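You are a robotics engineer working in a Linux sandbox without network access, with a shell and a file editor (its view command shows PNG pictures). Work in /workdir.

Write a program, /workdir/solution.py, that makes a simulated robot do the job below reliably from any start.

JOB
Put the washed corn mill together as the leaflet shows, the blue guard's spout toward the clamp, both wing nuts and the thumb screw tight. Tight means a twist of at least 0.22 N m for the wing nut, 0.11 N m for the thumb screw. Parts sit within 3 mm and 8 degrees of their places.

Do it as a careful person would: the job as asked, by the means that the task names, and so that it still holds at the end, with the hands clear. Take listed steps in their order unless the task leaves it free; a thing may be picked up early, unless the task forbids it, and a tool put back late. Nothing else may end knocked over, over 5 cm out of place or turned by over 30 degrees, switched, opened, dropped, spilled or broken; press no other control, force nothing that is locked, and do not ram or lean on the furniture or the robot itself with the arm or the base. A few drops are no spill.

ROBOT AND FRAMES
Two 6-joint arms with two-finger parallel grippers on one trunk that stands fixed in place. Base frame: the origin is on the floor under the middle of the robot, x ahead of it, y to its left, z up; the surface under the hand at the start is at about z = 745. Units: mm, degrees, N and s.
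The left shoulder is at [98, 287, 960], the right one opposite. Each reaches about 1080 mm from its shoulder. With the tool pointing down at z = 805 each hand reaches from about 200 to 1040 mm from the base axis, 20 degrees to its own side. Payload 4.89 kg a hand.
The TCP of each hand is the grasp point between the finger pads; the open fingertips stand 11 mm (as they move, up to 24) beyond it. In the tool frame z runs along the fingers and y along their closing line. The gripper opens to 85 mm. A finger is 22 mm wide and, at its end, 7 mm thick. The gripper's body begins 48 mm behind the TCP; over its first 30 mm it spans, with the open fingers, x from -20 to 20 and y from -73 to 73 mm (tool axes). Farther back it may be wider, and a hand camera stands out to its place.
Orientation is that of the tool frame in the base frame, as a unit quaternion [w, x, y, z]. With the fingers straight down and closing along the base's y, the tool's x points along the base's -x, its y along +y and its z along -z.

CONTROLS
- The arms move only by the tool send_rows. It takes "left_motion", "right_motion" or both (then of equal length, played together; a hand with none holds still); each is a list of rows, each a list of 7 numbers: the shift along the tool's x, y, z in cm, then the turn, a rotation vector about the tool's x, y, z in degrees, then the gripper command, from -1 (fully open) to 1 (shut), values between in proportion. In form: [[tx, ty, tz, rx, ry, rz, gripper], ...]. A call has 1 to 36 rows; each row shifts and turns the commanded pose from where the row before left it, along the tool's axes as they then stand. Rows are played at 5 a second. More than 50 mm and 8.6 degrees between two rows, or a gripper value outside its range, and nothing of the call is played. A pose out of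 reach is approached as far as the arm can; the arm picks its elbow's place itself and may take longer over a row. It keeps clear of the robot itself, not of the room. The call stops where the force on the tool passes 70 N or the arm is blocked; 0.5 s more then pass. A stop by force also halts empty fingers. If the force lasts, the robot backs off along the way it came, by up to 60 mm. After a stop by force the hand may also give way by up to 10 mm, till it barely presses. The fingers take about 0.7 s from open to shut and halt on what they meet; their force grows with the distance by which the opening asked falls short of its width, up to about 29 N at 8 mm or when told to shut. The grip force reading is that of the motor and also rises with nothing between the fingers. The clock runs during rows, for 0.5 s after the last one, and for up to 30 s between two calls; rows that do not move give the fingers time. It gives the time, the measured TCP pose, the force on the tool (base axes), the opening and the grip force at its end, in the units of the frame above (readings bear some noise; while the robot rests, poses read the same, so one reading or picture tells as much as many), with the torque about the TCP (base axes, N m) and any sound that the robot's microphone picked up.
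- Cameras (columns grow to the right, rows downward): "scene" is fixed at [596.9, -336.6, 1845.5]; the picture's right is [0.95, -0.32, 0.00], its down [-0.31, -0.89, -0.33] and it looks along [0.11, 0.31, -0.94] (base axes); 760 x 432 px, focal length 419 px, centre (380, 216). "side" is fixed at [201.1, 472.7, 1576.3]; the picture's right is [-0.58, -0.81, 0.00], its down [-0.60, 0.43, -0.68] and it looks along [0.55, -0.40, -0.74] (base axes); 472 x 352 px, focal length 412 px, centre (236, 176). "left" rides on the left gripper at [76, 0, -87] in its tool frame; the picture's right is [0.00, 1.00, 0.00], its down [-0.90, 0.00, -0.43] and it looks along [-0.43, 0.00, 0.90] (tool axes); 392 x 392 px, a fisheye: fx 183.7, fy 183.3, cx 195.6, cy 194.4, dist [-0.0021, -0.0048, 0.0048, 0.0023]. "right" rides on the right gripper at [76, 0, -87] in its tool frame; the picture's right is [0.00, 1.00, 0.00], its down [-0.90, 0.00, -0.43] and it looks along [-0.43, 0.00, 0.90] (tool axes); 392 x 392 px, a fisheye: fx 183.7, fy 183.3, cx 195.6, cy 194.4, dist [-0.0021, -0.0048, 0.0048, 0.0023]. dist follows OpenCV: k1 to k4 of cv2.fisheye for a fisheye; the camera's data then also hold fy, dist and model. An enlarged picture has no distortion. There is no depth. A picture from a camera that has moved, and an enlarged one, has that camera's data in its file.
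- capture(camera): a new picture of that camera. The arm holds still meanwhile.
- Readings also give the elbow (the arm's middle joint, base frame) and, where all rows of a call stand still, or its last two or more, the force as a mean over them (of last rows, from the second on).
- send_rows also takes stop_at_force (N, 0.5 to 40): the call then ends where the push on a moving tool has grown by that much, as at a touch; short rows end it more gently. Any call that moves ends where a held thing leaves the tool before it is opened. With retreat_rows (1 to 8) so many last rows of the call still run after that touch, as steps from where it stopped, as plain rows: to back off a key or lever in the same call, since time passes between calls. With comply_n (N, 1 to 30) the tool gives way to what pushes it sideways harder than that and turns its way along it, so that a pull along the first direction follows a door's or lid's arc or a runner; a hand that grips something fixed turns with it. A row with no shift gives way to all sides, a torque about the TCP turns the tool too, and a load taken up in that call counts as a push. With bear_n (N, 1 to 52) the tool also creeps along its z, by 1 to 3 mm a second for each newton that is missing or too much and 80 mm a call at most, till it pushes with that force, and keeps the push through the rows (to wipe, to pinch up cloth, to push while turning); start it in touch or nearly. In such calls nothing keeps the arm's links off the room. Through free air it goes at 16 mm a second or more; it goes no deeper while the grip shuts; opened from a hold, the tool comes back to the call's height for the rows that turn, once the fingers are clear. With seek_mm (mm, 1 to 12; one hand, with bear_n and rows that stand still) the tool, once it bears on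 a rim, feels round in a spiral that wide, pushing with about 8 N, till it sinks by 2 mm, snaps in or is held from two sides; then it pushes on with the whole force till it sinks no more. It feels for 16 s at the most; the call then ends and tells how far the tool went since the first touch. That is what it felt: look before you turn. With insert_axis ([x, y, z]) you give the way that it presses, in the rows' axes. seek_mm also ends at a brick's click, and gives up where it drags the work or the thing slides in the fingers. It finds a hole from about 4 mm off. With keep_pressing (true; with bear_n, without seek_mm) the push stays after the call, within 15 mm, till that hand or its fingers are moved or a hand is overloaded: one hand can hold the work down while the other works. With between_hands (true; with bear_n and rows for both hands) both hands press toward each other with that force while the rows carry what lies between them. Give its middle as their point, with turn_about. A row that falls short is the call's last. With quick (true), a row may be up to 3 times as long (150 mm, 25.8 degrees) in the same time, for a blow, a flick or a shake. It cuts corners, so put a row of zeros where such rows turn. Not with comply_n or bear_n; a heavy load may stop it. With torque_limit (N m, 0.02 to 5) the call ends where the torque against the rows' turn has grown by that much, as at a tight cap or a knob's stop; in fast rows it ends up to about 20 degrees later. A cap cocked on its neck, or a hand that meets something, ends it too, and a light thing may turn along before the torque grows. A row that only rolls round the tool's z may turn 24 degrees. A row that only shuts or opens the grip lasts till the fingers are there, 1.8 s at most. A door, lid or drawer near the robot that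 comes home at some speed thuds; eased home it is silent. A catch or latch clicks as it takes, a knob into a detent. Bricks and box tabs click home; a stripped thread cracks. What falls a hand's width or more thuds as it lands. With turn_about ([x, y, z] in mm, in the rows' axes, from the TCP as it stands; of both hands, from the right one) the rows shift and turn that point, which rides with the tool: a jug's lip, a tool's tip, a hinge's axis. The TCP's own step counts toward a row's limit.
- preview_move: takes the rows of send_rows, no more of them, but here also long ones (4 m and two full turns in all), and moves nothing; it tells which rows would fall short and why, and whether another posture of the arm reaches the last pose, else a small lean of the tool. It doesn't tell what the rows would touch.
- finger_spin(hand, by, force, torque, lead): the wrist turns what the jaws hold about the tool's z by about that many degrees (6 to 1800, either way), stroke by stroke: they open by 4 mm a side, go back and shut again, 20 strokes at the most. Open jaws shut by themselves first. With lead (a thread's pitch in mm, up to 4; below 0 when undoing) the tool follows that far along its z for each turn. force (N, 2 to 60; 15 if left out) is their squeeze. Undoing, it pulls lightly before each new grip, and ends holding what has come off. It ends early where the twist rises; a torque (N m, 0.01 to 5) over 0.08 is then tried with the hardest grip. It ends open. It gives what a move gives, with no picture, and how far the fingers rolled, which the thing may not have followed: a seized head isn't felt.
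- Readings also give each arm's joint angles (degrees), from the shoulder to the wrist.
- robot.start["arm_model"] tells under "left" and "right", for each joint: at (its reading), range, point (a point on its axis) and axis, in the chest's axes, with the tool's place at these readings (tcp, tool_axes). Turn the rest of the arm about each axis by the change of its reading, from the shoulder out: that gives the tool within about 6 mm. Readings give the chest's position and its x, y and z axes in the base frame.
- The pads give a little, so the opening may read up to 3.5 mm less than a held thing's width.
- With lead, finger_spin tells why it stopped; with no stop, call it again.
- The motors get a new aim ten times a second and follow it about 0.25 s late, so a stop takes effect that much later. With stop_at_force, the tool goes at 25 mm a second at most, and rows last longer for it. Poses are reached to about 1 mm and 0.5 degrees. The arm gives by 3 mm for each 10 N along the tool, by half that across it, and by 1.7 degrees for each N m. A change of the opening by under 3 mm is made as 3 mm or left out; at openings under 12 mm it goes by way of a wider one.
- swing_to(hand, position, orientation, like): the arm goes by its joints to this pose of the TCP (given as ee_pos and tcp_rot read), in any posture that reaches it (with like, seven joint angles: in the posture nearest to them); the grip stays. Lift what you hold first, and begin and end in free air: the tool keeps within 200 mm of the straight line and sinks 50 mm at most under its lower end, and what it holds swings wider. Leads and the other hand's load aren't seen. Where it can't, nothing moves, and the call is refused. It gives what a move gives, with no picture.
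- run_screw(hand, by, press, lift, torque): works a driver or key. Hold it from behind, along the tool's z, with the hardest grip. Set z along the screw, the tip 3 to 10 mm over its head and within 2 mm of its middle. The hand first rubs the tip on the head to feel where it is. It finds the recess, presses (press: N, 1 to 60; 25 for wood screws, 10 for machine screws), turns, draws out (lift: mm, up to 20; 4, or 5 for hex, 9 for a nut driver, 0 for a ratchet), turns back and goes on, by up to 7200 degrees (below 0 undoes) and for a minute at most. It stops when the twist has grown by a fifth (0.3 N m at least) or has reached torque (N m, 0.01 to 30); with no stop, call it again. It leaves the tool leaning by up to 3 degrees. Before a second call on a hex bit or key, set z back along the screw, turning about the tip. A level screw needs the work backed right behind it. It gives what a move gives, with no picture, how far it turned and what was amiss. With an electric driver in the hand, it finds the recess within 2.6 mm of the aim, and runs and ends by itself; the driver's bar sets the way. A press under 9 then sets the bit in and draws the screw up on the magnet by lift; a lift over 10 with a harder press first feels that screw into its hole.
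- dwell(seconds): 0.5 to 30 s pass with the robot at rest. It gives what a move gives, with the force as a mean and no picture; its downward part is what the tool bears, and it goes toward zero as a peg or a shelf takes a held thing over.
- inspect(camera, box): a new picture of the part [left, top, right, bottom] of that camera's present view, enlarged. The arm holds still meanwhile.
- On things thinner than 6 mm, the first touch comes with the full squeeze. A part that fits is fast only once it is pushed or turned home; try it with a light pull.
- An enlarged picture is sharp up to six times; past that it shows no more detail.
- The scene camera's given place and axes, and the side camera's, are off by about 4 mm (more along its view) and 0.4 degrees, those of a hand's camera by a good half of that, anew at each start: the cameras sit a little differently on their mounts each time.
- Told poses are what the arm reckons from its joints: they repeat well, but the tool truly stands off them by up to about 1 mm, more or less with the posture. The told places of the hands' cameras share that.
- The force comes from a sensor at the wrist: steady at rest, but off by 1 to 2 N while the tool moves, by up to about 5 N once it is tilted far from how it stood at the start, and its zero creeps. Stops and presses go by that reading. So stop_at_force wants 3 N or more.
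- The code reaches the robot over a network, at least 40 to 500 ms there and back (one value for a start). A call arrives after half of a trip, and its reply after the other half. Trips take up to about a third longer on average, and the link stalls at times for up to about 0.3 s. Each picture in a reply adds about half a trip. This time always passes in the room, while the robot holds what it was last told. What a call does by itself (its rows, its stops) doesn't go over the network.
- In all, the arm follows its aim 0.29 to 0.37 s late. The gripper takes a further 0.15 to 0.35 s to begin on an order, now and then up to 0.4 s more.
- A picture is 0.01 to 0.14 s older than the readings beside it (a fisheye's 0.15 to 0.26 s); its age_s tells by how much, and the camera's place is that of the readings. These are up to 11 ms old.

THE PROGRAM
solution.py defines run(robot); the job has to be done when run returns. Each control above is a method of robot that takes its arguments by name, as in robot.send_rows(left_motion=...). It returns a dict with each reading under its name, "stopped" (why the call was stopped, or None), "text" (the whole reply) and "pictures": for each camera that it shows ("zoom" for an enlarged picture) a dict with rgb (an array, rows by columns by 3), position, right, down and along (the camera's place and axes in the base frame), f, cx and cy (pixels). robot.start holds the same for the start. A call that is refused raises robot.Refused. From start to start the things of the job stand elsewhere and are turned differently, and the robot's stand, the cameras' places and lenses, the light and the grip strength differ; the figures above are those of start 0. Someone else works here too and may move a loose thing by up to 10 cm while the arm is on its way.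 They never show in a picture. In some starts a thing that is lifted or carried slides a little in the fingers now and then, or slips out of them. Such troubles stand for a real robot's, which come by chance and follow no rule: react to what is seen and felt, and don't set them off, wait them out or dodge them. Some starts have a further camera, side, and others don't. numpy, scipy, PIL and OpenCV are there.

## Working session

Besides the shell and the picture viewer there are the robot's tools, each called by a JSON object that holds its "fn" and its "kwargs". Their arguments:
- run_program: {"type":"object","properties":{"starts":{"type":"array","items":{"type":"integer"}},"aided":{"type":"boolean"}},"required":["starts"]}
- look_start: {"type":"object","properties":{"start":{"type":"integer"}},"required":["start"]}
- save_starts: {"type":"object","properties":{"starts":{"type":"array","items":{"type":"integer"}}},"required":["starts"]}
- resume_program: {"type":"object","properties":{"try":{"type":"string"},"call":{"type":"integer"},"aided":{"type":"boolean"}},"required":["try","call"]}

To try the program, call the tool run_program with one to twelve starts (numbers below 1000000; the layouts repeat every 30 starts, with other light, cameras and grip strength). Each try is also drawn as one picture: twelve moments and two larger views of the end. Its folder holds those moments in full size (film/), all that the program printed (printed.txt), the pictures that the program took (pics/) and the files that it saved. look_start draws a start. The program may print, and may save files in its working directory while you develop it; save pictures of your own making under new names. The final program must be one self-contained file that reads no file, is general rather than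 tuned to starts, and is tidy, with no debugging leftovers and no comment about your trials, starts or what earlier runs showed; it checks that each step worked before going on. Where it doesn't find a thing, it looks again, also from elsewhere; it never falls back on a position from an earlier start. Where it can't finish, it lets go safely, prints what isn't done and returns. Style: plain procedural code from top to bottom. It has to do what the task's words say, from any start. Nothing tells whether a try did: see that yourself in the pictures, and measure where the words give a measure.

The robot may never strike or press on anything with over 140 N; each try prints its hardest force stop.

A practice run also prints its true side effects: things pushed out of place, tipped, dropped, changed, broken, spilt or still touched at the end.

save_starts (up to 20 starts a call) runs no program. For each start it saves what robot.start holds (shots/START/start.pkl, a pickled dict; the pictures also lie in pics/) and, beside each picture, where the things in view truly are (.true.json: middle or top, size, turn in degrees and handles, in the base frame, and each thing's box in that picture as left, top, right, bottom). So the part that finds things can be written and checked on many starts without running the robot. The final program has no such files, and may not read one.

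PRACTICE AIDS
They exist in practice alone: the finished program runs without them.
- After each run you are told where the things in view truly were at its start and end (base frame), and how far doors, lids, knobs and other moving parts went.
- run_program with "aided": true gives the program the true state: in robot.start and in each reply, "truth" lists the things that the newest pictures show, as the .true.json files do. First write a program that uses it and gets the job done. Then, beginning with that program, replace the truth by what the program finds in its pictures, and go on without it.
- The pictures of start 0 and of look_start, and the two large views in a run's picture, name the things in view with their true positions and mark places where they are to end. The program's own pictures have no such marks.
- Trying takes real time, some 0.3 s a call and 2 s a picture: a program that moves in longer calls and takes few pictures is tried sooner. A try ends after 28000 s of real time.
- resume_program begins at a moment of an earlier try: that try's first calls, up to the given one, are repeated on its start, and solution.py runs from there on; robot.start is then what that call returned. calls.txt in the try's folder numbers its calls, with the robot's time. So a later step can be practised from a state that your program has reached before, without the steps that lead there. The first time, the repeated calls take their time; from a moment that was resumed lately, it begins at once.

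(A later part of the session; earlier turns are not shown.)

```bash
cd /workdir; cat src/10_geom.py src/20_parts.py
```

```text
"""Puts the corn mill together as its leaflet shows.

The hand cameras find each part by fitting a model of its edges to pictures. For each step of the
leaflet a grasp is planned, the part is slid onto its seat by sight and touch, and a further look makes
sure that it is there. The wing nuts and the thumb screw are then turned till the wrist feels them tight.
Lengths are in mm and angles in degrees; a pose is a 4x4 matrix, in the base frame unless said otherwise.
"""
from itertools import islice, product

import cv2
import numpy as np
from scipy.spatial import KDTree
from scipy.spatial.distance import cdist
from scipy.spatial.transform import Rotation

STATE = {}  # the robot, its last readings, and what is known of the bench and the things on it

# ---------------------------------------------------------------- poses

X, Y, Z = np.eye(3)


def unit(v):
    return v / np.maximum(np.linalg.norm(v, axis=-1, keepdims=True), 1e-9)


def pose(at=(0, 0, 0), rot=np.eye(3)):
    """4x4 poses from places and rotation matrices (single or stacked)."""
    at, rot = np.asarray(at, float), np.asarray(rot, float)
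    T = np.zeros(np.broadcast_shapes(at.shape[:-1], rot.shape[:-2]) + (4, 4))
    T[..., :3, :3], T[..., :3, 3], T[..., 3, 3] = rot, at, 1
    return T


def shift(x=0.0, y=0.0, z=0.0):
    return pose((x, y, z))


def spin(vector):
    """Pose that turns by a rotation vector in radians."""
    vector = np.asarray(vector, float)
    rot = Rotation.from_rotvec(vector.reshape(-1, 3)).as_matrix()
    return pose(rot=rot.reshape(vector.shape[:-1] + (3, 3)))


def turn(axis, degrees):
    """Pose that turns about an axis; a stack of them for several angles."""
    return spin(np.radians(np.asarray(degrees, float))[..., None] * axis)


def inv(T):
    back = np.swapaxes(T[..., :3, :3], -1, -2)
    return pose(-(back @ T[..., :3, 3:])[..., 0], back)


def carry(T, points):
    """Points moved by a pose, or by each of a stack of poses."""
    points = np.asarray(points, float)
    place = T[..., None, :3, 3] if points.ndim > 1 else T[..., :3, 3]
    return points @ np.swapaxes(T[..., :3, :3], -1, -2) + place


def about(point, T):
    """The turn T, made about a point."""
    return pose(point) @ T @ pose(-np.asarray(point))


def swing(a, b):
    """The smallest turn that takes direction a to direction b."""
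    axis = np.cross(a, b)
    if np.linalg.norm(axis) < 1e-6:
        axis = np.cross(a, X if abs(a[0]) < 0.9 else Y)
    return spin(unit(axis) * np.arccos(np.clip(unit(a) @ unit(b), -1, 1)))


def angle(a, b):
    return np.degrees(np.arccos(np.clip(np.sum(unit(a) * unit(b), -1), -1, 1)))


def heading(v):
    """The direction of a vector as seen from above."""
    return np.degrees(np.arctan2(v[..., 1], v[..., 0]))


def wrap(degrees, period=360):
    return (degrees + period / 2) % period - period / 2


def rotvec(T):
    return Rotation.from_matrix(T[..., :3, :3]).as_rotvec()


# ---------------------------------------------------------------- solids


def lathe(profile, frame=np.eye(4)):
    """Rings of a turned solid. A profile point is (radius, z) or (half flats, z, sides)."""
    a = np.radians(np.arange(48) * 7.5)
    rings = []
    for r, z, *sides in profile:
        if sides:
            r = r / np.cos(wrap(a, 2 * np.pi / sides[0]))
        rings.append(np.stack([r * np.cos(a), r * np.sin(a), np.full(48, float(z))], 1))
    return carry(frame, np.array(rings))


def rod(r, z0, z1, frame=np.eye(4), bore=0.0):
    """Rings of a cylinder or tube."""
    return lathe([(bore, z0), (r, z0), (r, z1), (bore, z1)], frame)


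def slab(outline, z0, z1, frame=np.eye(4)):
    """Rings of a convex outline drawn out from z0 to z1."""
    outline = np.array(outline, float)
    middle = np.broadcast_to(outline.mean(0), outline.shape)
    rings = [np.c_[xy, np.full(len(xy), float(z))]
             for xy, z in ((middle, z0), (outline, z0), (outline, z1), (middle, z1))]
    return carry(frame, np.array(rings))


def box(x0, x1, y0, y1, z0, z1, frame=np.eye(4)):
    return slab([(x0, y0), (x1, y0), (x1, y1), (x0, y1)], z0, z1, frame)


def coil(r, wire, z0, z1, turns, start=0.0):
    """Rings of a wire wound round the z axis."""
    t = np.linspace(0, 1, int(abs(turns) * 24) + 1)
    a, b = np.radians(start + 360 * turns * t)[:, None], np.radians(np.arange(18) * 20)
    size = np.where((t > 0) & (t < 1), wire, 0)[:, None]
    radius = r + size * np.cos(b)
    return np.stack([radius * np.cos(a), radius * np.sin(a),
                     (z0 + (z1 - z0) * t)[:, None] + size * np.sin(b)], -1)


def thin(points, cell):
    """One point of each occupied cell of a grid."""
    key = np.floor(points / cell).astype(np.int64) @ [1, 4096, 4096 ** 2]
    return points[np.unique(key, return_index=True)[1]]


def skin_of(solids, step):
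    """Points on the surfaces of solids, about a step apart."""
    points = []
    for rings in solids:
        for a, b in zip(rings, np.roll(rings, -1, 0)):
            a2, b2 = np.roll(a, -1, 0), np.roll(b, -1, 0)
            n = [int(np.linalg.norm(d, axis=-1).max() / step * 1.3) + 2
                 for d in (b - a, np.r_[a2 - a, b2 - b])]
            u = np.linspace(0, 1, n[0])[:, None, None, None]
            v = np.linspace(0, 1, n[1])[:, None, None]
            points.append(thin(((a + (a2 - a) * v) * (1 - u) + (b + (b2 - b) * v) * u).reshape(-1, 3), step))
    return thin(np.concatenate(points), step)


def make_model(solids, step):
    """Surface points, and points along all mesh edges with the normals to both sides."""
    edges = []
    for v in solids:
        up, on = np.roll(v, -1, 0), np.roll(v, -1, 1)
        area = np.cross(on - up, np.roll(up, -1, 1) - v)
        area *= np.sign(np.sum(area * (v - v.mean((0, 1)))))
        normal = unit(area) * (np.linalg.norm(area, axis=-1, keepdims=True) > 1e-6)
        edges += [np.stack([v, end, normal, np.roll(normal, 1, k)], -2).reshape(-1, 4, 3)
                  for k, end in ((0, on), (1, up))]
    a, b, n1, n2 = np.concatenate(edges).transpose(1, 0, 2)
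    bend = angle(n1, n2)
    real = (bend > 2) & (np.linalg.norm(n1, axis=1) * np.linalg.norm(n2, axis=1) > 0.5)
    length = np.linalg.norm(b - a, axis=1) * real
    total = np.cumsum(length)
    s = np.arange(0.6 * step, total[-1], 1.2 * step)
    k = np.searchsorted(total, s)
    skin = skin_of(solids, 0.7 * step)
    middle = (skin.min(0) + skin.max(0)) / 2
    return dict(at=b[k] + unit(a - b)[k] * (total[k] - s)[:, None], along=unit(b - a)[k],
                n1=n1[k], n2=n2[k], sharp=bend[k] > 28, step=step, middle=middle,
                radius=np.linalg.norm(skin - middle, axis=1).max(),
                skin=skin, hull=thin(skin, 1.4), rough=thin(skin, 6), rims={})
# ---------------------------------------------------------------- the parts (mm; z is up as fitted)

UPRIGHT, ALONG_X, ON_EDGE = np.eye(4), turn(Y, 90), turn(X, 90)
STUDS = (78.0, -78.0)
ANY_WAY = None


def body_solids():
    """The barrel's axis is z, the hopper socket points along x and the clamp the other way."""
    half = [(34 * np.cos(a), 34 * np.sin(a)) for a in np.linspace(-1.153, 1.153, 18)]
    half += [(11, 83.6), (9.5, 87.1), (6, 88.6), (-6, 88.6), (-9.5, 87.1), (-11, 83.6)]
    level = shift(z=55) @ ALONG_X
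    return [lathe([(0, 0), (24, 0), (24, 5.7), (15.5, 9.7), (15.5, 22), (21.5, 27), (21.5, 77), (0, 77)]),
            slab(half + [(-x, -y) for x, y in half], 77, 85),
            lathe([(15.8, 55), (19, 84), (19, 85, 6), (19, 89, 6), (15.8, 89)]),
            rod(18.9, 20, 57.8, level, 13.7),
            lathe([(0, -20), (13, -20), (13, -63.5), (18, -81.5), (0, -81.5)], level),
            box(-91.2, -81.5, -34, 34, 0, 80.5), box(-140.8, -91.2, -13, 13, 0, 11),
            box(-140.8, -131.6, -13, 13, 11, 68.4),
            lathe([(0, -154), (4, -154), (4, -111), (11, -111), (11, -108), (0, -108)], level),
            rod(2.5, -26, 26, shift(-149.5, 0, 55) @ ON_EDGE),
            *[lathe([(0, 85), (3.9, 85), (3.9, 143), (2.9, 144), (0, 144)], shift(y=y)) for y in STUDS]]


def auger_solids():
    return [lathe([(0, 0), (4.9, 0), (5.9, 2), (5.9, 24.7), (13.9, 24.7), (13.9, 27.7), (9, 27.7),
                   (9, 82.8), (6, 83.8), (6, 91.4), (5.7, 91.4, 4), (5.7, 107.3, 4), (5.5, 107.3),
                   (5.5, 131), (4, 134), (0, 134)]),
            coil(11.2, 3.6, 29.7, 81.3, 3.61)]


def ring_burr_solids():
    return [lathe([(19.5, 0, 6), (27, 0), (27, 8.4), (19.5, 8.4, 6)]),
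            *[box(23, 27, -0.75, 0.75, 7, 8.9, turn(Z, a)) for a in range(0, 360, 10)]]


def yoke_solids():
    under, over = [(67, 0), (28.5, 0), (20.4, 35.9), (10, 38.4)], [(67, 7.1), (35.4, 7.1), (25.4, 45.7), (10, 48.9)]
    bar = [[(a, -7.6, b), (a, 7.6, b), (c, 7.6, d), (c, -7.6, d)] for (a, b), (c, d) in zip(under, over)]
    bar = np.array([[(67, 0, 0)] * 4, *bar, [(10, 0, 38.4)] * 4], float)
    return [rod(11.7, 36.9, 50.5, bore=3.9), *[carry(turn(Z, a), bar) for a in (90, -90)],
            *[rod(11.85, 0, 9.3, shift(y=y), 4.4) for y in STUDS]]


def wing_nut_solids():
    wing = [(7.5, 2.3), (14.1, 4.1), (19.8, 15.2), (18, 20.2), (12, 20.7), (7.5, 10.8)]
    return [rod(8.5, 0, 10.1, bore=4.2), *[slab(wing, -1.75, 1.75, turn(Z, a) @ ON_EDGE) for a in (0, 180)]]


def thumb_screw_solids():
    head = [(3.5, 23.6), (15.6, 32.9), (15.6, 41.7), (14.1, 44.6), (11.4, 46.3)]
    return [lathe([(0, 0), (2.7, 0), (3.7, 1), (3.7, 18.5), (8, 18.5), (8, 23.6), (0, 23.6)]),
            slab(head + [(-x, z) for x, z in head[::-1]], -2.15, 2.15, ON_EDGE)]


def hopper_solids():
    return [lathe([(12.2, 0), (12.4, 0), (13.4, 2), (13.4, 25.6), (17.9, 25.6), (17.9, 45), (43.2, 95.7),
                   (41.1, 95.7), (14.9, 45)])]


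def pinch(z, width, depths, headings=ANY_WAY, slope=0, x=0, cost=0):
    """A place to pinch a part: the width there, how far the tips may reach past it, and the closing line."""
    return (x, 0, z), width, depths, headings, slope, cost


def kind(solids, step, colour, fold, lies, pinches, rests=(0,), rights=0, hinges=ANY_WAY, two_sided=False, mistakes=()):
    """A kind of part.

    fold: how many turns about z fit alike (24 for a round part). lies: the attitudes in which it may be found.
    rests: the tilts at which it may be set down, tipped about lines with the headings hinges; it falls upright
    from as far as rights. mistakes: turns that hardly change its looks."""
    return dict(model=make_model(solids, step), colour=colour, fold=fold, lies=lies, pinches=pinches,
                rests=rests, rights=rights, hinges=hinges, two_sided=two_sided, mistakes=mistakes)


def tipped(*degrees, axis=X):
    """Attitudes of a part that is tipped by these angles."""
    return list(turn(axis, degrees))


KINDS = {
    "body": kind(body_solids(), 1.0, "steel", 1, [UPRIGHT], [pinch(55, 26, (14, 10), (90,), x=-56)]),
    "hopper": kind(hopper_solids(), 1.0, "blue", 24, tipped(90, 72, 180), [pinch(36.5, 35.8, (12, 8))], (72,)),
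    "yoke": kind(yoke_solids(), 1.0, "steel", 2, tipped(0, 90, axis=Y),
                 [pinch(44, 23.4, (6, 3), (0,)), pinch(44, 26.5, (8,), (0,), 22, cost=3),
                  pinch(43.7, 13.6, (9, 6), (0,), 90, cost=2)], (0, 22, 95), 22, (90,)),
    "auger": kind(auger_solids(), 0.8, "steel", 24, [UPRIGHT, *ALONG_X @ turn(Z, np.arange(3) * 120)],
                  [pinch(100, 11.4, (9, 6, 4), (0, 90)), pinch(100, 13.5, (9, 6, 4), (-12, 12, 78, 102), cost=0.4),
                   pinch(100, 14.5, (6, 4), (-22, 22, 68, 112), cost=1), pinch(100, 15, (9, 6), (45, 135), cost=4),
                   pinch(55, 29.6, (7, 4), cost=2)], (90,),
                  mistakes=tipped(60, 120, 180, 240, 300, axis=Z)),
    "guard": kind([rod(30.35, 0, 21.6, bore=28.3), box(-51.9, -30.5, -11.75, 11.75, 0, 18.5)], 0.6, "blue", 1,
                  [UPRIGHT], [pinch(11, 60.7, (7, 4), (60, 75, 90, 105, 120)),
                              pinch(10, 23.5, (6, 3), (90,), x=-42, cost=2)], (0, 30, 58), 58, (90,),
                  mistakes=tipped(180)),
    "hub burr": kind([lathe([(6.5, 0.85, 4), (27, 0.85), (27, 5.9), (13, 10), (12.95, 19), (6.5, 19, 4)])], 0.6,
                     "steel", 4, tipped(0, 137, 180), [pinch(14.5, 26, (3.5, 2)), pinch(3.5, 54, (8, 5, 2), cost=3)],
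                     (0, 35, 62), 62),
    "ring burr": kind(ring_burr_solids(), 0.6, "steel", 6, [UPRIGHT], [pinch(4.5, 47, (3, 2, 0.5), (0, 60, 120))],
                      (0, 35, 72), 72, (0, 60, 120), mistakes=tipped(180)),
    "thumb screw": kind(thumb_screw_solids(), 0.6, "steel", 2, tipped(0, 106, 76),
                        [pinch(37, 4.3, (8, 4), (90,)), pinch(37, 31.2, (4, 2.5, 1.5), (0,), cost=1),
                         pinch(6, 7.4, (6, 4), cost=3)],
                        (104,), 0, (0,)),
    "wing nut": kind(wing_nut_solids(), 0.6, "steel", 2, tipped(0, 90, 120, 180),
                     [pinch(5, 17, (3, 2), (90,)), pinch(5, 17, (3, 2), (72, 108), cost=1),
                      pinch(15, 39.6, (6, 2), (0,), cost=2), pinch(10, 20, (7, 3), (0,), 90, cost=6)],
                     (0, 32, 122), 32, (0,)),
    "cup": kind([lathe([(0, 7), (6.1, 7), (6.1, 0), (12.45, 0), (12.45, 11.3), (7.5, 12.4), (0, 13)])], 0.6, "steel",
                24, tipped(0, 90, 180), [pinch(5.5, 25, (6, 3.5, 2)), pinch(3, 25, (2,), cost=1)], (0, 45, 90), 45,
                mistakes=tipped(180)),
    "sleeve": kind([rod(8.9, 0.3, 29.7, bore=4.4)], 0.6, "brass", 24, tipped(0, 90),
                   [pinch(15, 18, (6, 3, 0))], (0, 90), two_sided=True),
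    "thrust ring": kind([rod(13.7, 0, 5.9, bore=6.1)], 0.6, "brass", 24, tipped(0, 90),
                        [pinch(3, 27.4, (6, 2, 1, 0))], (0, 55), 55, two_sided=True),
    "spring": kind([lathe([(8.4, 1.8), (9.4, 0.8), (9.9, 0.8), (10.9, 1.8), (10.9, 11.8), (9.9, 12.8), (9.4, 12.8),
                           (8.4, 11.8)])], 0.6, "green", 24, tipped(0, 90), [pinch(7, 22, (5, 3))], (0, 40), 40,
                   two_sided=True),
    "washer": kind([rod(11, 0.4, 3.5, bore=4.4)], 0.6, "red", 24, [UPRIGHT, shift(z=10)],
                   [pinch(2, 22, (5, 1.2, 0.6))], (0, 55), 55, two_sided=True),
}
PAIRS = ("wing nut", "sleeve", "washer")


def step(part, mate, seat, focus, radius, lead, drop=0, guided=0, push=5):
    """A step of the leaflet: a part goes to its seat, a pose in the frame of its mate.

    focus, radius: the piece of the mate by which the part is aimed. lead: how far before its seat
    the part is clear of all else. drop: how far before its seat it is let go. guided: from how far
    it finds its own way if it sticks. push: the force (N) at which it counts as stuck."""
    return dict(part=part, mate=mate, seat=seat, focus=focus, radius=radius, lead=lead, drop=drop,
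                guided=guided, push=push)


STEPS = [step("auger", "body", shift(z=3), (0, 0, 87), 40, 88, 7, guided=40, push=10),
         step("ring burr", "body", shift(z=85), (0, 0, 87), 40, 54),
         step("hub burr", "auger", shift(z=90.5), (0, 0, 112), 28, 44, guided=9),
         step("guard", "body", shift(z=85), (0, 0, 87), 50, 54),
         step("thrust ring", "auger", shift(z=110), (0, 0, 122), 20, 25, guided=12),
         step("spring", "auger", shift(z=116), (0, 0, 125), 18, 19),
         step("cup", "auger", shift(z=129.5), (0, 0, 130), 15, 5),
         *[step("sleeve", "body", shift(0, y, 85), (0, y, 130), 22, 60, 20, guided=48) for y in STUDS],
         step("yoke", "body", shift(z=115), (0, 0, 130), 90, 30, guided=12),
         *[step("washer", "body", shift(0, y, 124.5), (0, y, 134), 18, 20, 6, guided=13) for y in STUDS],
         *[step("wing nut", "body", shift(0, y, 137), (0, y, 136), 18, 7) for y in STUDS],
         step("thumb screw", "yoke", shift(z=40), (0, 0, 44), 25, 10.5),
         step("hopper", "body", shift(33, 0, 55.5) @ ALONG_X, (57, 0, 55), 30, 25, guided=8)]

# home: height in the body when tight. tips: the finger tips' height above that. wide: their opening between strokes.
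THREADS = {"wing nut": dict(home=128.5, tips=4, width=17, wide=48, twist=0.33),
           "thumb screw": dict(home=148, tips=34, width=4.3, wide=42, twist=0.17)}
PITCH = 1.25

# Colours as log(red / green) and log(blue / green), less those of the mat.
PALETTE = {"mat": (0, 0), "wood": (-0.21, -0.22), "steel": (-0.33, 0.04), "blue": (-0.33, 0.4),
           "brass": (-0.14, -0.55), "green": (-0.6, -0.24), "red": (0.17, -0.02)}

PAD = make_model([slab([(11, -37.5), *[(7 + 4 * np.cos(a), 4 * np.sin(a) - 4) for a in np.radians(np.arange(5) * 22.5)],
                        *[(-7 - 4 * np.sin(a), 4 * np.cos(a) - 4) for a in np.radians(np.arange(5) * 22.5)],
                        (-11, -37.5)], -6.8, 0, ON_EDGE)], 0.6)

# The bench's frame lies in the middle of the mat's top, x away from the robot.
MAT_HALF, MAT_THICK = np.array([150, 430]), 9
TABLE_TOP = 745
MAT = make_model([box(-150, 150, -430, 430, -MAT_THICK, 0)], 6)
# The stands and pegs on the mat, the tray beside it and the leaflet are only there to be kept clear of.
FIXTURES = make_model([lathe([(7, 0), (20, 0, 4), (20, 24, 4), (7, 24)], shift(100, -210)),
                       lathe([(4.5, 0), (15, 0, 4), (15, 14, 4), (4.5, 14)], shift(100, -280)),
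                       *[rod(3.5, 0, 14, shift(-110, y)) for y in (330, 390)],
                       *[rod(6.5, 0, 10, shift(-110, y)) for y in (210, 270)],
                       box(-106, -64, -210, -202, 0, 29), box(-106, -98, -210, -202, 29, 39),
                       box(-72, -64, -210, -202, 29, 39), box(-122, -110, -290, -280, 0, 10),
                       box(-60, -48, -290, -280, 0, 10)], 1.0)
TRAY = make_model([box(20, 335, -720, -462, -MAT_THICK, 75)], 6)
LEAFLET = make_model([box(0, 3, -210, 210, 0, 297, turn(Y, 29.5))], 4)
```

```bash
cd /workdir; cat src/30_fit.py src/40_arm.py
```

```text
# ---------------------------------------------------------------- fitting models to pictures


def camera_of(view):
    """Pose of a picture's camera, with the mount's measured correction."""
    return view["told"] @ STATE["mount"][view["camera"]]


def edge_distances(tone):
    """For eight directions across an edge: each pixel's distance (in quarters) to the nearest such edge."""
    gx, gy = (cv2.Sobel(tone, cv2.CV_32F, *order) for order in ((1, 0), (0, 1)))
    edges = cv2.Canny((gx * 250).astype(np.int16), (gy * 250).astype(np.int16), 50, 90, L2gradient=True) > 0
    across = np.degrees(np.arctan2(2 * (gx * gy).sum(-1), (gx * gx - gy * gy).sum(-1))) / 2
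    layers = [1 - np.uint8(edges & (abs(wrap(across - a, 180)) < 20)) for a in np.arange(8) * 22.5]
    return np.dstack([np.uint8(cv2.distanceTransform(layer, cv2.DIST_L2, 3).clip(0, 63) * 4) for layer in layers])


def make_view(picture, camera):
    """A picture with its camera's data, made ready for finding edges."""
    rot = np.array([picture["right"], picture["down"], picture["along"]], float).T
    told = pose(picture["position"], Rotation.from_matrix(rot).as_matrix())
    tone = cv2.GaussianBlur(np.log(picture["rgb"].astype(np.float32) + 25), (0, 0), 0.8)
    return dict(camera=camera, told=told, f=picture["f"], c=np.array([picture["cx"], picture["cy"]]) - 0.5,
                rgb=picture["rgb"], tone=tone, distances=edge_distances(tone), cover=np.zeros((0, 3)), fingers=None)


def project(view, points):
    """The pixels at which points show in a picture."""
    back, points = inv(camera_of(view)), np.asarray(points, float)
    local = back[:3, :3] @ points.reshape(-1, 3).T + back[:3, 3:]
    pixels = local[:2] * (view["f"] / np.maximum(local[2], 1)) + view["c"][:, None]
    return np.moveaxis(pixels.reshape(2, *points.shape[:-1]), 0, -1)


def scale_of(view, point):
    """Pixels to the millimetre at a point."""
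    return view["f"] / np.linalg.norm(point - camera_of(view)[:3, 3])


def in_picture(view, pixels, margin=3):
    rows, columns = (np.array(view["rgb"].shape[:2]) - 1) / 2
    return (abs(pixels[..., 0] - columns) < columns - margin) & (abs(pixels[..., 1] - rows) < rows - margin)


def values_at(image, pixels, *layer):
    """What an image holds at some pixels."""
    column, row = (np.clip(pixels[..., k] + 0.5, 0, image.shape[1 - k] - 1).astype(int) for k in (0, 1))
    return image[(row, column, *layer)]


def unhidden(points, blockers, eye, target, cell):
    """Which points the eye sees past the blockers (surface points less than a cell apart)."""
    frame = inv(pose(eye) @ swing(Z, target - eye))
    scale = np.linalg.norm(target - eye) / cell
    p, b = carry(frame, points), carry(frame, blockers)
    b = b[b[:, 2] > 5]
    spot = p[:, :2] / p[:, 2:] * scale
    low = spot.min(0) - 2
    spot = (spot - low).astype(int)
    cells = np.floor(b[:, :2] / b[:, 2:] * scale - low).astype(int)
    depth = np.full(np.minimum(spot.max(0) + 3, 1500), 1e6, np.float32)
    inside = np.all((cells >= 0) & (cells < depth.shape), 1)
    np.minimum.at(depth, tuple(cells[inside].T), b[inside, 2].astype(np.float32))
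    depth = cv2.dilate(depth, np.ones((3, 3)))
    return p[:, 2] < depth[tuple(np.minimum(spot, np.array(depth.shape) - 1).T)] + 1.2 * cell


def past_fingers(points, eye, tool, width):
    """Which points the eye sees past the fingers and palm of a hand."""
    half = hand_boxes(width)[:5]
    low = np.concatenate([half[:, 0:6:2], half[:, [0, 3, 4]] * [1, -1, 1]])
    high = np.concatenate([half[:, 1:6:2], half[:, [1, 2, 5]] * [1, -1, 1]])
    start = carry(inv(tool), eye)
    ray = (carry(inv(tool), points) - start)[:, None] + 1e-9
    a, b = (low - start) / ray, (high - start) / ray
    enter, leave = np.minimum(a, b).max(-1), np.maximum(a, b).min(-1)
    return ~np.any((enter < leave) & (enter < 1) & (leave > 0), 1)


def outline(model, eye):
    """Indices of the model's edge points that an eye at this place in its frame sees."""
    ray = eye - model["at"]
    front1, front2 = (np.einsum("ij,ij->i", ray, model[n]) > 0 for n in ("n1", "n2"))
    k = np.flatnonzero(np.where(model["sharp"], front1 | front2, front1 != front2))
    k = k[np.abs(np.sum(unit(ray[k]) * model["along"][k], 1)) < 0.94]
    return k[unhidden(model["at"][k], model["skin"], eye, model["middle"], model["step"])]


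def seen_edges(model, T, view):
    """The part's edge points that fall in a picture and that nothing known covers."""
    eye = camera_of(view)[:3, 3]
    k = outline(model, carry(inv(T), eye))
    k = k[in_picture(view, project(view, carry(T, model["at"][k])))]
    if len(k) and view["fingers"]:
        k = k[past_fingers(carry(T, model["at"][k]), eye, *view["fingers"])]
    if len(k) and len(view["cover"]):
        k = k[unhidden(carry(T, model["at"][k]), view["cover"], eye, carry(T, model["middle"]), 2.0)]
    return k


def edge_offsets(model, T, view, k, reach):
    """For each edge point: how far (mm) the best picture edge lies to its side, and how clear it is."""
    points = carry(T, model["at"][k])
    ray = points - camera_of(view)[:3, 3]
    along = model["along"][k] @ T[:3, :3].T
    side = unit(np.cross(along, ray))
    pixel = project(view, points)
    tangent = unit(project(view, points + 0.1 * along) - pixel)
    normal = tangent[:, ::-1] * [-1, 1]
    gain = np.sum((project(view, points + 0.1 * side) - pixel) * normal, 1) / 0.1
    n = int(np.clip(2 * reach * np.median(np.abs(gain)), 3, 40)) + 2
    steps = np.arange(-n, n + 1)
    grid = pixel[:, None] + steps[:, None] * normal[:, None]
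    lines = [cv2.remap(view["tone"], (grid + d * tangent[:, None]).astype(np.float32), None,
                       cv2.INTER_LINEAR, borderMode=cv2.BORDER_REPLICATE) for d in (-2.5, 0, 2.5)]
    line = sum(lines) / 3
    slope = np.linalg.norm(line[:, 2:] - line[:, :-2], axis=-1)
    slant = np.linalg.norm(lines[2] - lines[0], axis=-1)[:, 2:-2] * 0.4
    before, here, after = slope[:, :-2], slope[:, 1:-1], slope[:, 2:]
    clear = np.clip((here - 1.5 * slant - 0.03) / 0.09, 0, 1) * ((here >= before) & (here > after))
    exact = steps[2:-2] + np.clip(0.5 * (before - after) / np.minimum(before - 2 * here + after, -1e-6), -1, 1)
    offset = exact / gain[:, None]
    spread = np.maximum(reach, 1.0 / np.abs(gain))[:, None]
    merit = clear * np.exp(-0.5 * (offset / spread) ** 2)
    best = np.arange(len(k)), np.argmax(merit * (1 + np.minimum(here, 0.5)), 1)
    return points, side, offset[best], merit[best]


def agreement(model, T, views, reach=0.3):
    """Length (mm) of the part's edges that the pictures confirm, and its share of those in view."""
    found = total = 0
    for view in views:
        k = seen_edges(model, T, view)
        if len(k):
            found += edge_offsets(model, T, view, k, reach)[3].sum()
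            total += len(k)
    return found * 1.2 * model["step"], found / max(total, 1)


def robust_step(J, gap, weight, reach):
    """Weighted least squares that pays little heed to gaps which don't fit the rest."""
    w = weight
    for _ in range(4):
        move = np.linalg.solve(J.T @ (J * w[:, None]) + 0.05 * np.eye(J.shape[1]), J.T @ (w * gap))
        w = weight / (1 + ((gap - J @ move) / (0.5 * reach)) ** 2)
    return move


def refine(model, T, views, reaches=(2, 1.4, 1, 0.7, 0.5, 0.4, 0.3), free=np.eye(6)):
    """Moves a part till its edges lie on those of the pictures.

    free: columns are the allowed motions (shift, then turn about its middle) in base axes."""
    for round_, reach in enumerate(reaches):
        if round_ % 3 == 0:
            seen = [seen_edges(model, T, view) for view in views]
        middle = carry(T, model["middle"])
        rows, gaps, weights = [np.zeros((0, 6))], [[]], [[]]
        for view, k in zip(views, seen):
            if len(k):
                points, side, offset, merit = edge_offsets(model, T, view, k, reach)
                rows.append(np.c_[side, np.cross(points - middle, side) / model["radius"]])
                gaps.append(offset)
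                weights.append(merit ** 0.5)
        move = free @ robust_step(np.concatenate(rows) @ free, np.concatenate(gaps), np.concatenate(weights), reach)
        T = pose(move[:3]) @ about(middle, spin(move[3:] / model["radius"])) @ T
    return T


def closeness(model, k, T, pixels, view, spread):
    """How near (0 to 1) the edge points k come to a picture's edges; pixels has them at poses much like T."""
    at, along = model["at"][k], model["along"][k]
    scale = scale_of(view, carry(T, model["middle"]))
    way = np.round(heading(project(view, carry(T, at + along)) - project(view, carry(T, at))) / 22.5 + 4).astype(int)
    gaps = values_at(view["distances"], pixels, way % 8) / (4 * spread * scale)
    return np.where(in_picture(view, pixels), np.exp(-gaps), 0.3).mean(-1)


def jiggle(model, T, views, size):
    """Draws a pose that is about size mm off toward the pictures' edges, by random trials that close in."""
    chance = np.random.default_rng(0)
    for spread in np.geomspace(size, 0.9, 7):
        moves = chance.normal(size=(250, 6)) * spread * np.repeat([0.6, 1 / model["radius"]], 3)
        poses, scores = T @ about_middle(model, moves), np.zeros(len(moves))
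        for view in views:
            k = seen_edges(model, T, view)
            k = k[::len(k) // 80 + 1]
            if len(k):
                scores += closeness(model, k, T, project(view, carry(poses, model["at"][k])), view, spread)
        T = T @ about_middle(model, moves[np.argsort(-scores)[:8]].mean(0))
    return T


def about_middle(model, moves):
    """Poses for small moves (shift, rotation vector) about a model's middle."""
    return about(model["middle"], pose(moves[..., :3]) @ spin(moves[..., 3:]))
# ---------------------------------------------------------------- the arms

HANDS = {"left": 1, "right": -1}
DOWN = pose(rot=np.diag([-1.0, 1.0, -1.0]))
UPPER_ARM, FOREARM, SIDE_STEP, WRIST_LINK, TOOL_LENGTH = 425, 392, 134, 100, 242
OPEN, SHUT = 85.2, 0.6


def shoulder(hand):
    return np.array([60.0, 420 * HANDS[hand], 960])


def nearer_hand(point):
    return "left" if point[1] > 0 else "right"


def joints(hand, T):
    """Pan, lift, elbow, and the tool's pitch, lean and roll (degrees) for tool poses."""
    wrist = T[..., :3, 3] - TOOL_LENGTH * T[..., :3, 2] - shoulder(hand)
    out = np.sqrt(np.maximum(wrist[..., 0] ** 2 + wrist[..., 1] ** 2 - SIDE_STEP ** 2, 1))
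    pan = np.arctan2(wrist[..., 1], wrist[..., 0]) + HANDS[hand] * np.arctan2(SIDE_STEP, out)
    M = spin(-pan[..., None] * Z) @ T @ DOWN
    pitch = np.arctan2(M[..., 0, 2], M[..., 2, 2])
    r, z = out - WRIST_LINK * np.cos(pitch), wrist[..., 2] + WRIST_LINK * np.sin(pitch)
    elbow = np.arccos(np.clip((r * r + z * z - UPPER_ARM ** 2 - FOREARM ** 2) / (2 * UPPER_ARM * FOREARM), -1, 1))
    lift = np.arctan2(r, z) - np.arctan2(FOREARM * np.sin(elbow), UPPER_ARM + FOREARM * np.cos(elbow))
    lean, roll = -np.arcsin(np.clip(M[..., 1, 2], -1, 1)), np.arctan2(M[..., 1, 0], M[..., 1, 1])
    return np.degrees(np.stack([pan, lift, elbow, pitch, lean, roll], -1))


def slack(hand, T):
    """Degrees left to the nearest joint limit or singular posture; below 0 a pose is out of reach."""
    _, lift, elbow, pitch, lean, roll = np.moveaxis(joints(hand, T), -1, 0)
    return np.min([elbow - 15, 150 - elbow, 166 - abs(roll), 68 - abs(lean), lift + elbow - pitch + 55,
                   255 - lift - elbow + pitch], 0)


def arm_at(hand, q):
    """Tool pose for joint angles, and points along the forearm and wrist."""
    pan, (lift, elbow, pitch) = turn(Z, q[0]), np.radians(q[1:4])
    upper = UPPER_ARM * np.array([np.sin(lift), 0, np.cos(lift)])
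    fore = FOREARM * np.array([np.sin(lift + elbow), 0, np.cos(lift + elbow)])
    inner = upper + fore - HANDS[hand] * SIDE_STEP * Y
    wrist = inner + WRIST_LINK * np.array([np.cos(pitch), 0, -np.sin(pitch)])
    links = shoulder(hand) + carry(pan, [upper + fore / 3, upper + fore * 2 / 3, upper + fore, inner, wrist])
    return pose(links[-1]) @ pan @ turn(Y, q[3]) @ turn(X, q[4]) @ turn(Z, q[5]) @ DOWN @ shift(z=TOOL_LENGTH), links


def tool_of(hand):
    """The measured pose of a hand's tool."""
    w, x, y, z = STATE["now"][hand + "_tcp_rot"]
    return pose(STATE["now"][hand + "_ee_pos"], Rotation.from_quat([x, y, z, w]).as_matrix())


def opening_of(hand):
    return STATE["now"][hand + "_opening"]


def finger_tip(width):
    """How far the finger tips stand beyond the TCP at an opening."""
    return np.sqrt(57.15 ** 2 - (width / 2 - 5) ** 2) - 32.85


# ---------------------------------------------------------------- keeping clear of things


def hand_boxes(width):
    """The half of the gripper with y > 0, in the tool frame: x, y and z ranges, and a safety margin."""
    y, tip = width / 2, finger_tip(width)
    return np.array([(-11, 11, y, y + 7, tip - 38, tip, 0), (-7.5, 7.5, y + 7, y + 13, tip - 46, tip - 7, 0.5),
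                     (-19.5, 19.5, y / 2 + 3, y + 13, -60, tip - 39, 1), (-13.5, 13.5, y, y + 31, -70, tip - 43, 2),
                     (-20, 20, 0, 42, -100, -48, 1), (-14, 14, 0, 67, -105, -62, 3),
                     (-54, 38, 0, 15, -125, -82, 4), (-38, 38, 0, 38, -TOOL_LENGTH, -99, 4),
                     (38, 99, 0, 15, -127, -82, 5)], float)


def floor_under(points):
    """Height of the mat, or else of the table, under points."""
    local = carry(inv(STATE["bench"]), points)
    on_mat = np.all(np.abs(local[..., :2]) < MAT_HALF + 1, -1)
    return STATE["bench"][2, 3] - MAT_THICK * ~on_mat


def placed(thing, density):
    """Points on a thing's surface where it now is; density is "hull" or "rough"."""
    return carry(thing["pose"], thing["model"][density])


def obstacles(skip=(), near=None):
    """Points on all that stands on the bench, set closely round the place near."""
    things = [t for t in STATE["furniture"] + STATE["things"]
              if t["pose"] is not None and not t["hand"] and not any(t is s for s in skip)]
    points = [placed(t, "rough") for t in things]
    if near is not None:
        fine = np.concatenate([placed(t, "hull") for t in things])
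        points.append(fine[np.linalg.norm(fine - near, axis=1) < 48])
    return np.concatenate(points)


def headroom(T, width):
    """Least height (mm) of the hand over the bench."""
    boxes = hand_boxes(width)
    corners = np.where(np.indices((2, 2, 2)).reshape(3, 8, 1).T, boxes[:, None, 1:6:2], boxes[:, None, 0:6:2])
    corners = carry(T, np.concatenate([corners, corners * [1, -1, 1]], 1))
    return np.min(corners[..., 2] - floor_under(corners) - boxes[:, 6:])


def clearance(hand, T, width, points):
    """Least gap (mm), up to 20, between the points and the hand or its wrist."""
    boxes = hand_boxes(width)
    low, high, margin = boxes[:, 0:6:2], boxes[:, 1:6:2], boxes[:, 6]
    links = arm_at(hand, joints(hand, T))[1]
    gaps = [np.min(links[:, 2] - floor_under(links)) - 70, cdist(links, points).min() - 70]
    local = (points - T[:3, 3]) @ T[:3, :3]
    local = local[np.einsum("ij,ij->i", local, local) < 290 ** 2].T.copy()
    local[1] = np.abs(local[1])
    local = local[:, np.all((local > low.min(0)[:, None] - 25) & (local < high.max(0)[:, None] + 25), 0)]
    for a, b, m in zip(low[..., None], high[..., None], margin):
        gaps.append(np.maximum(a - local, local - b).max(0).min(initial=25) - m)
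    return min(gaps)


def room(hand, T, points):
    """Least gap to bench and points of the hand as it now is, with what it holds, at a pose."""
    gap, thing = min(headroom(T, opening_of(hand)), clearance(hand, T, opening_of(hand), points)), held_by(hand)
    if thing is None:
        return gap
    load = carry(T @ thing["grip"], thing["model"]["rough"])
    near = points[np.all((points > load.min(0) - 25) & (points < load.max(0) + 25), 1)]
    return min(gap, np.min(load[:, 2] - floor_under(load)), cdist(load, near).min(initial=25) - 3)


def held_by(hand):
    return next((t for t in STATE["things"] if t["hand"] == hand), None)


# ---------------------------------------------------------------- moving


def note(reply):
    """Keeps a reply's readings. What is held rides with its hand; what slipped out lies somewhere below."""
    STATE["now"] = reply
    for thing in STATE["things"]:
        if thing["hand"]:
            thing["pose"] = tool_of(thing["hand"]) @ thing["grip"]
            if opening_of(thing["hand"]) < SHUT:
                lose(thing)
    return reply


def lose(thing):
    """Notes that a thing has slipped out of the fingers."""
    points = placed(thing, "rough")
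    thing.update(hand=None, pose=shift(z=np.max(floor_under(points) - points[:, 2])) @ thing["pose"])


def play(hand, poses, **options):
    """Runs the commanded pose through poses, one row each; tells whether it got to the end."""
    for k in range(0, len(poses), 36):
        way = np.array([STATE["aim"][hand], *poses[k:k + 36]])
        steps = inv(way[:-1]) @ way[1:]
        rows = np.c_[steps[:, :3, 3] / 10, np.degrees(rotvec(steps)), np.full(len(steps), STATE["grip"][hand])]
        reply = note(STATE["robot"].send_rows(**{hand + "_motion": rows.round(5).tolist()}, **options))
        STATE["aim"][hand] = tool_of(hand) if reply["stopped"] else way[-1]
        if reply["stopped"]:
            rest(hand, 3)
            return False
    return True


def trim(hand):
    """In free air, draws the reckoned commanded pose toward the measured one, whose joints stick a little."""
    aim, tool = STATE["aim"][hand], tool_of(hand)
    off = tool[:3, 3] - aim[:3, 3]
    share = 0.3 if np.linalg.norm(off) < 1.2 else 0.9
    STATE["aim"][hand] = pose(share * off) @ aim @ spin(0.6 * rotvec(inv(aim) @ tool))


def rest(hand, rows=2, **options):
    """Holds a hand still for some rows, in which its fingers take up their command."""
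    return note(STATE["robot"].send_rows(**{hand + "_motion": [[0] * 6 + [STATE["grip"][hand]]] * rows}, **options))


def set_fingers(hand, width):
    grip = float(np.clip(1 - width / OPEN * 2, -1, 1))
    if grip != STATE["grip"][hand]:
        STATE["grip"][hand] = grip
        rest(hand, 1)


def straight(A, B, step=45.0):
    """Poses on the straight way from A to B, no more than a row apart."""
    way, turning = B[:3, 3] - A[:3, 3], rotvec(inv(A) @ B)
    n = int(max(np.linalg.norm(way) / step, np.degrees(np.linalg.norm(turning)) / 8)) + 1
    share = np.arange(1, n + 1)[:, None] / n
    return list(pose(share * way) @ A @ spin(share * turning))


def by_joints(hand, A, B):
    """Poses on the way from A to B that turns all joints evenly, no more than a row apart."""
    a, b = joints(hand, A), joints(hand, B)
    fine = np.array([arm_at(hand, a + (b - a) * s)[0] for s in np.linspace(0, 1, 13)])
    steps = inv(fine[:-1]) @ fine[1:]
    shifts, turns = np.linalg.norm(steps[:, :3, 3], axis=1), np.degrees(np.linalg.norm(rotvec(steps), axis=1))
    n = int(12 * max(shifts.max() / 45, turns.max() / 8)) + 1
    return [arm_at(hand, a + (b - a) * k / n)[0] for k in range(1, n + 1)]


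def glide(hand, goal, step=45.0, **options):
    """Moves the tool straight to a goal; tells whether it got there."""
    return np.allclose(STATE["aim"][hand], goal) or play(hand, straight(STATE["aim"][hand], goal, step), **options)


def raised(hand, T, height):
    """The pose lifted to a height, and drawn toward the shoulder as far as its reach needs."""
    T = shift(z=max(height - T[2, 3], 0)) @ T
    inward = unit((shoulder(hand) - T[:3, 3]) * [1, 1, 0])
    tries = pose(np.arange(0, 300, 10)[:, None] * inward) @ T
    return tries[np.argmax(slack(hand, tries) > 0)]


def route(hand, goal):
    """The lowest clear way to a goal, or None: up, across and down, with a step aside at the ends if need be."""
    start, points = STATE["aim"][hand], obstacles()
    ends = [(T[:3, 3], room(hand, T, points)) for T in (start, goal)]

    def clear(way, margin):
        checks = [T for A, B in zip(way, way[1:]) for T in straight(A, B, 15)]
        needs = (min(margin, *[gap - 2.5 + 0.05 * np.linalg.norm(T[:3, 3] - at) for at, gap in ends]) for T in checks)
        return (slack(hand, np.array(checks)).min() > -3
                and all(room(hand, T, points) > needed for T, needed in zip(checks, needs)))

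    def climb(end, height, margin):
        steps = [0 * X, *[size * side for size in (30, 70) for side in turn(Z, range(0, 360, 45))[:, :3, 0]]]
        ways = ([end, T, raised(hand, T, height)] for T in pose(steps) @ end)
        return next((way for way in ways if clear(way, margin)), None)

    for margin, rise in product((10, 3, 0.5), (0, 30, 60, 100, 150, 200, 260, 330, 420)):
        up, down = (climb(end, min(start[2, 3], goal[2, 3]) + rise, margin) for end in (start, goal))
        across = up and down and [up[-1], *by_joints(hand, up[-1], down[-1])]
        if across and clear(across, margin):
            way = up + across + down[::-1]
            legs = [(A, B) for A, B in zip(way, way[1:]) if not np.allclose(A, B, atol=0.01)]
            return [T for A, B in legs for T in straight(A, B)] or [goal]
    return None


def travel(hand, goal):
    """Takes the hand to a goal by a clear way, with the other hand out of the way."""
    park("right" if hand == "left" else "left")
    way = route(hand, goal)
    STATE["parked"].discard(hand)
    if way is None or not play(hand, way + [goal]):
        return False
    trim(hand)
    return True


def open_if_empty(hand):
    """Opens an empty hand, higher up if the fingers have no room where it is."""
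    aim = STATE["aim"][hand]
    if held_by(hand) is None and STATE["grip"][hand] > -1:
        if min(headroom(aim, OPEN), clearance(hand, aim, OPEN, obstacles())) < 3:
            travel(hand, raised(hand, aim, aim[2, 3] + 60))
        set_fingers(hand, OPEN)


def park(hand):
    """Takes a hand off the bench, to its own side."""
    if hand not in STATE["parked"]:
        way = route(hand, pose((480, 560 * HANDS[hand], 1020)) @ DOWN)
        if way is not None and play(hand, way):
            STATE["parked"].add(hand)
```

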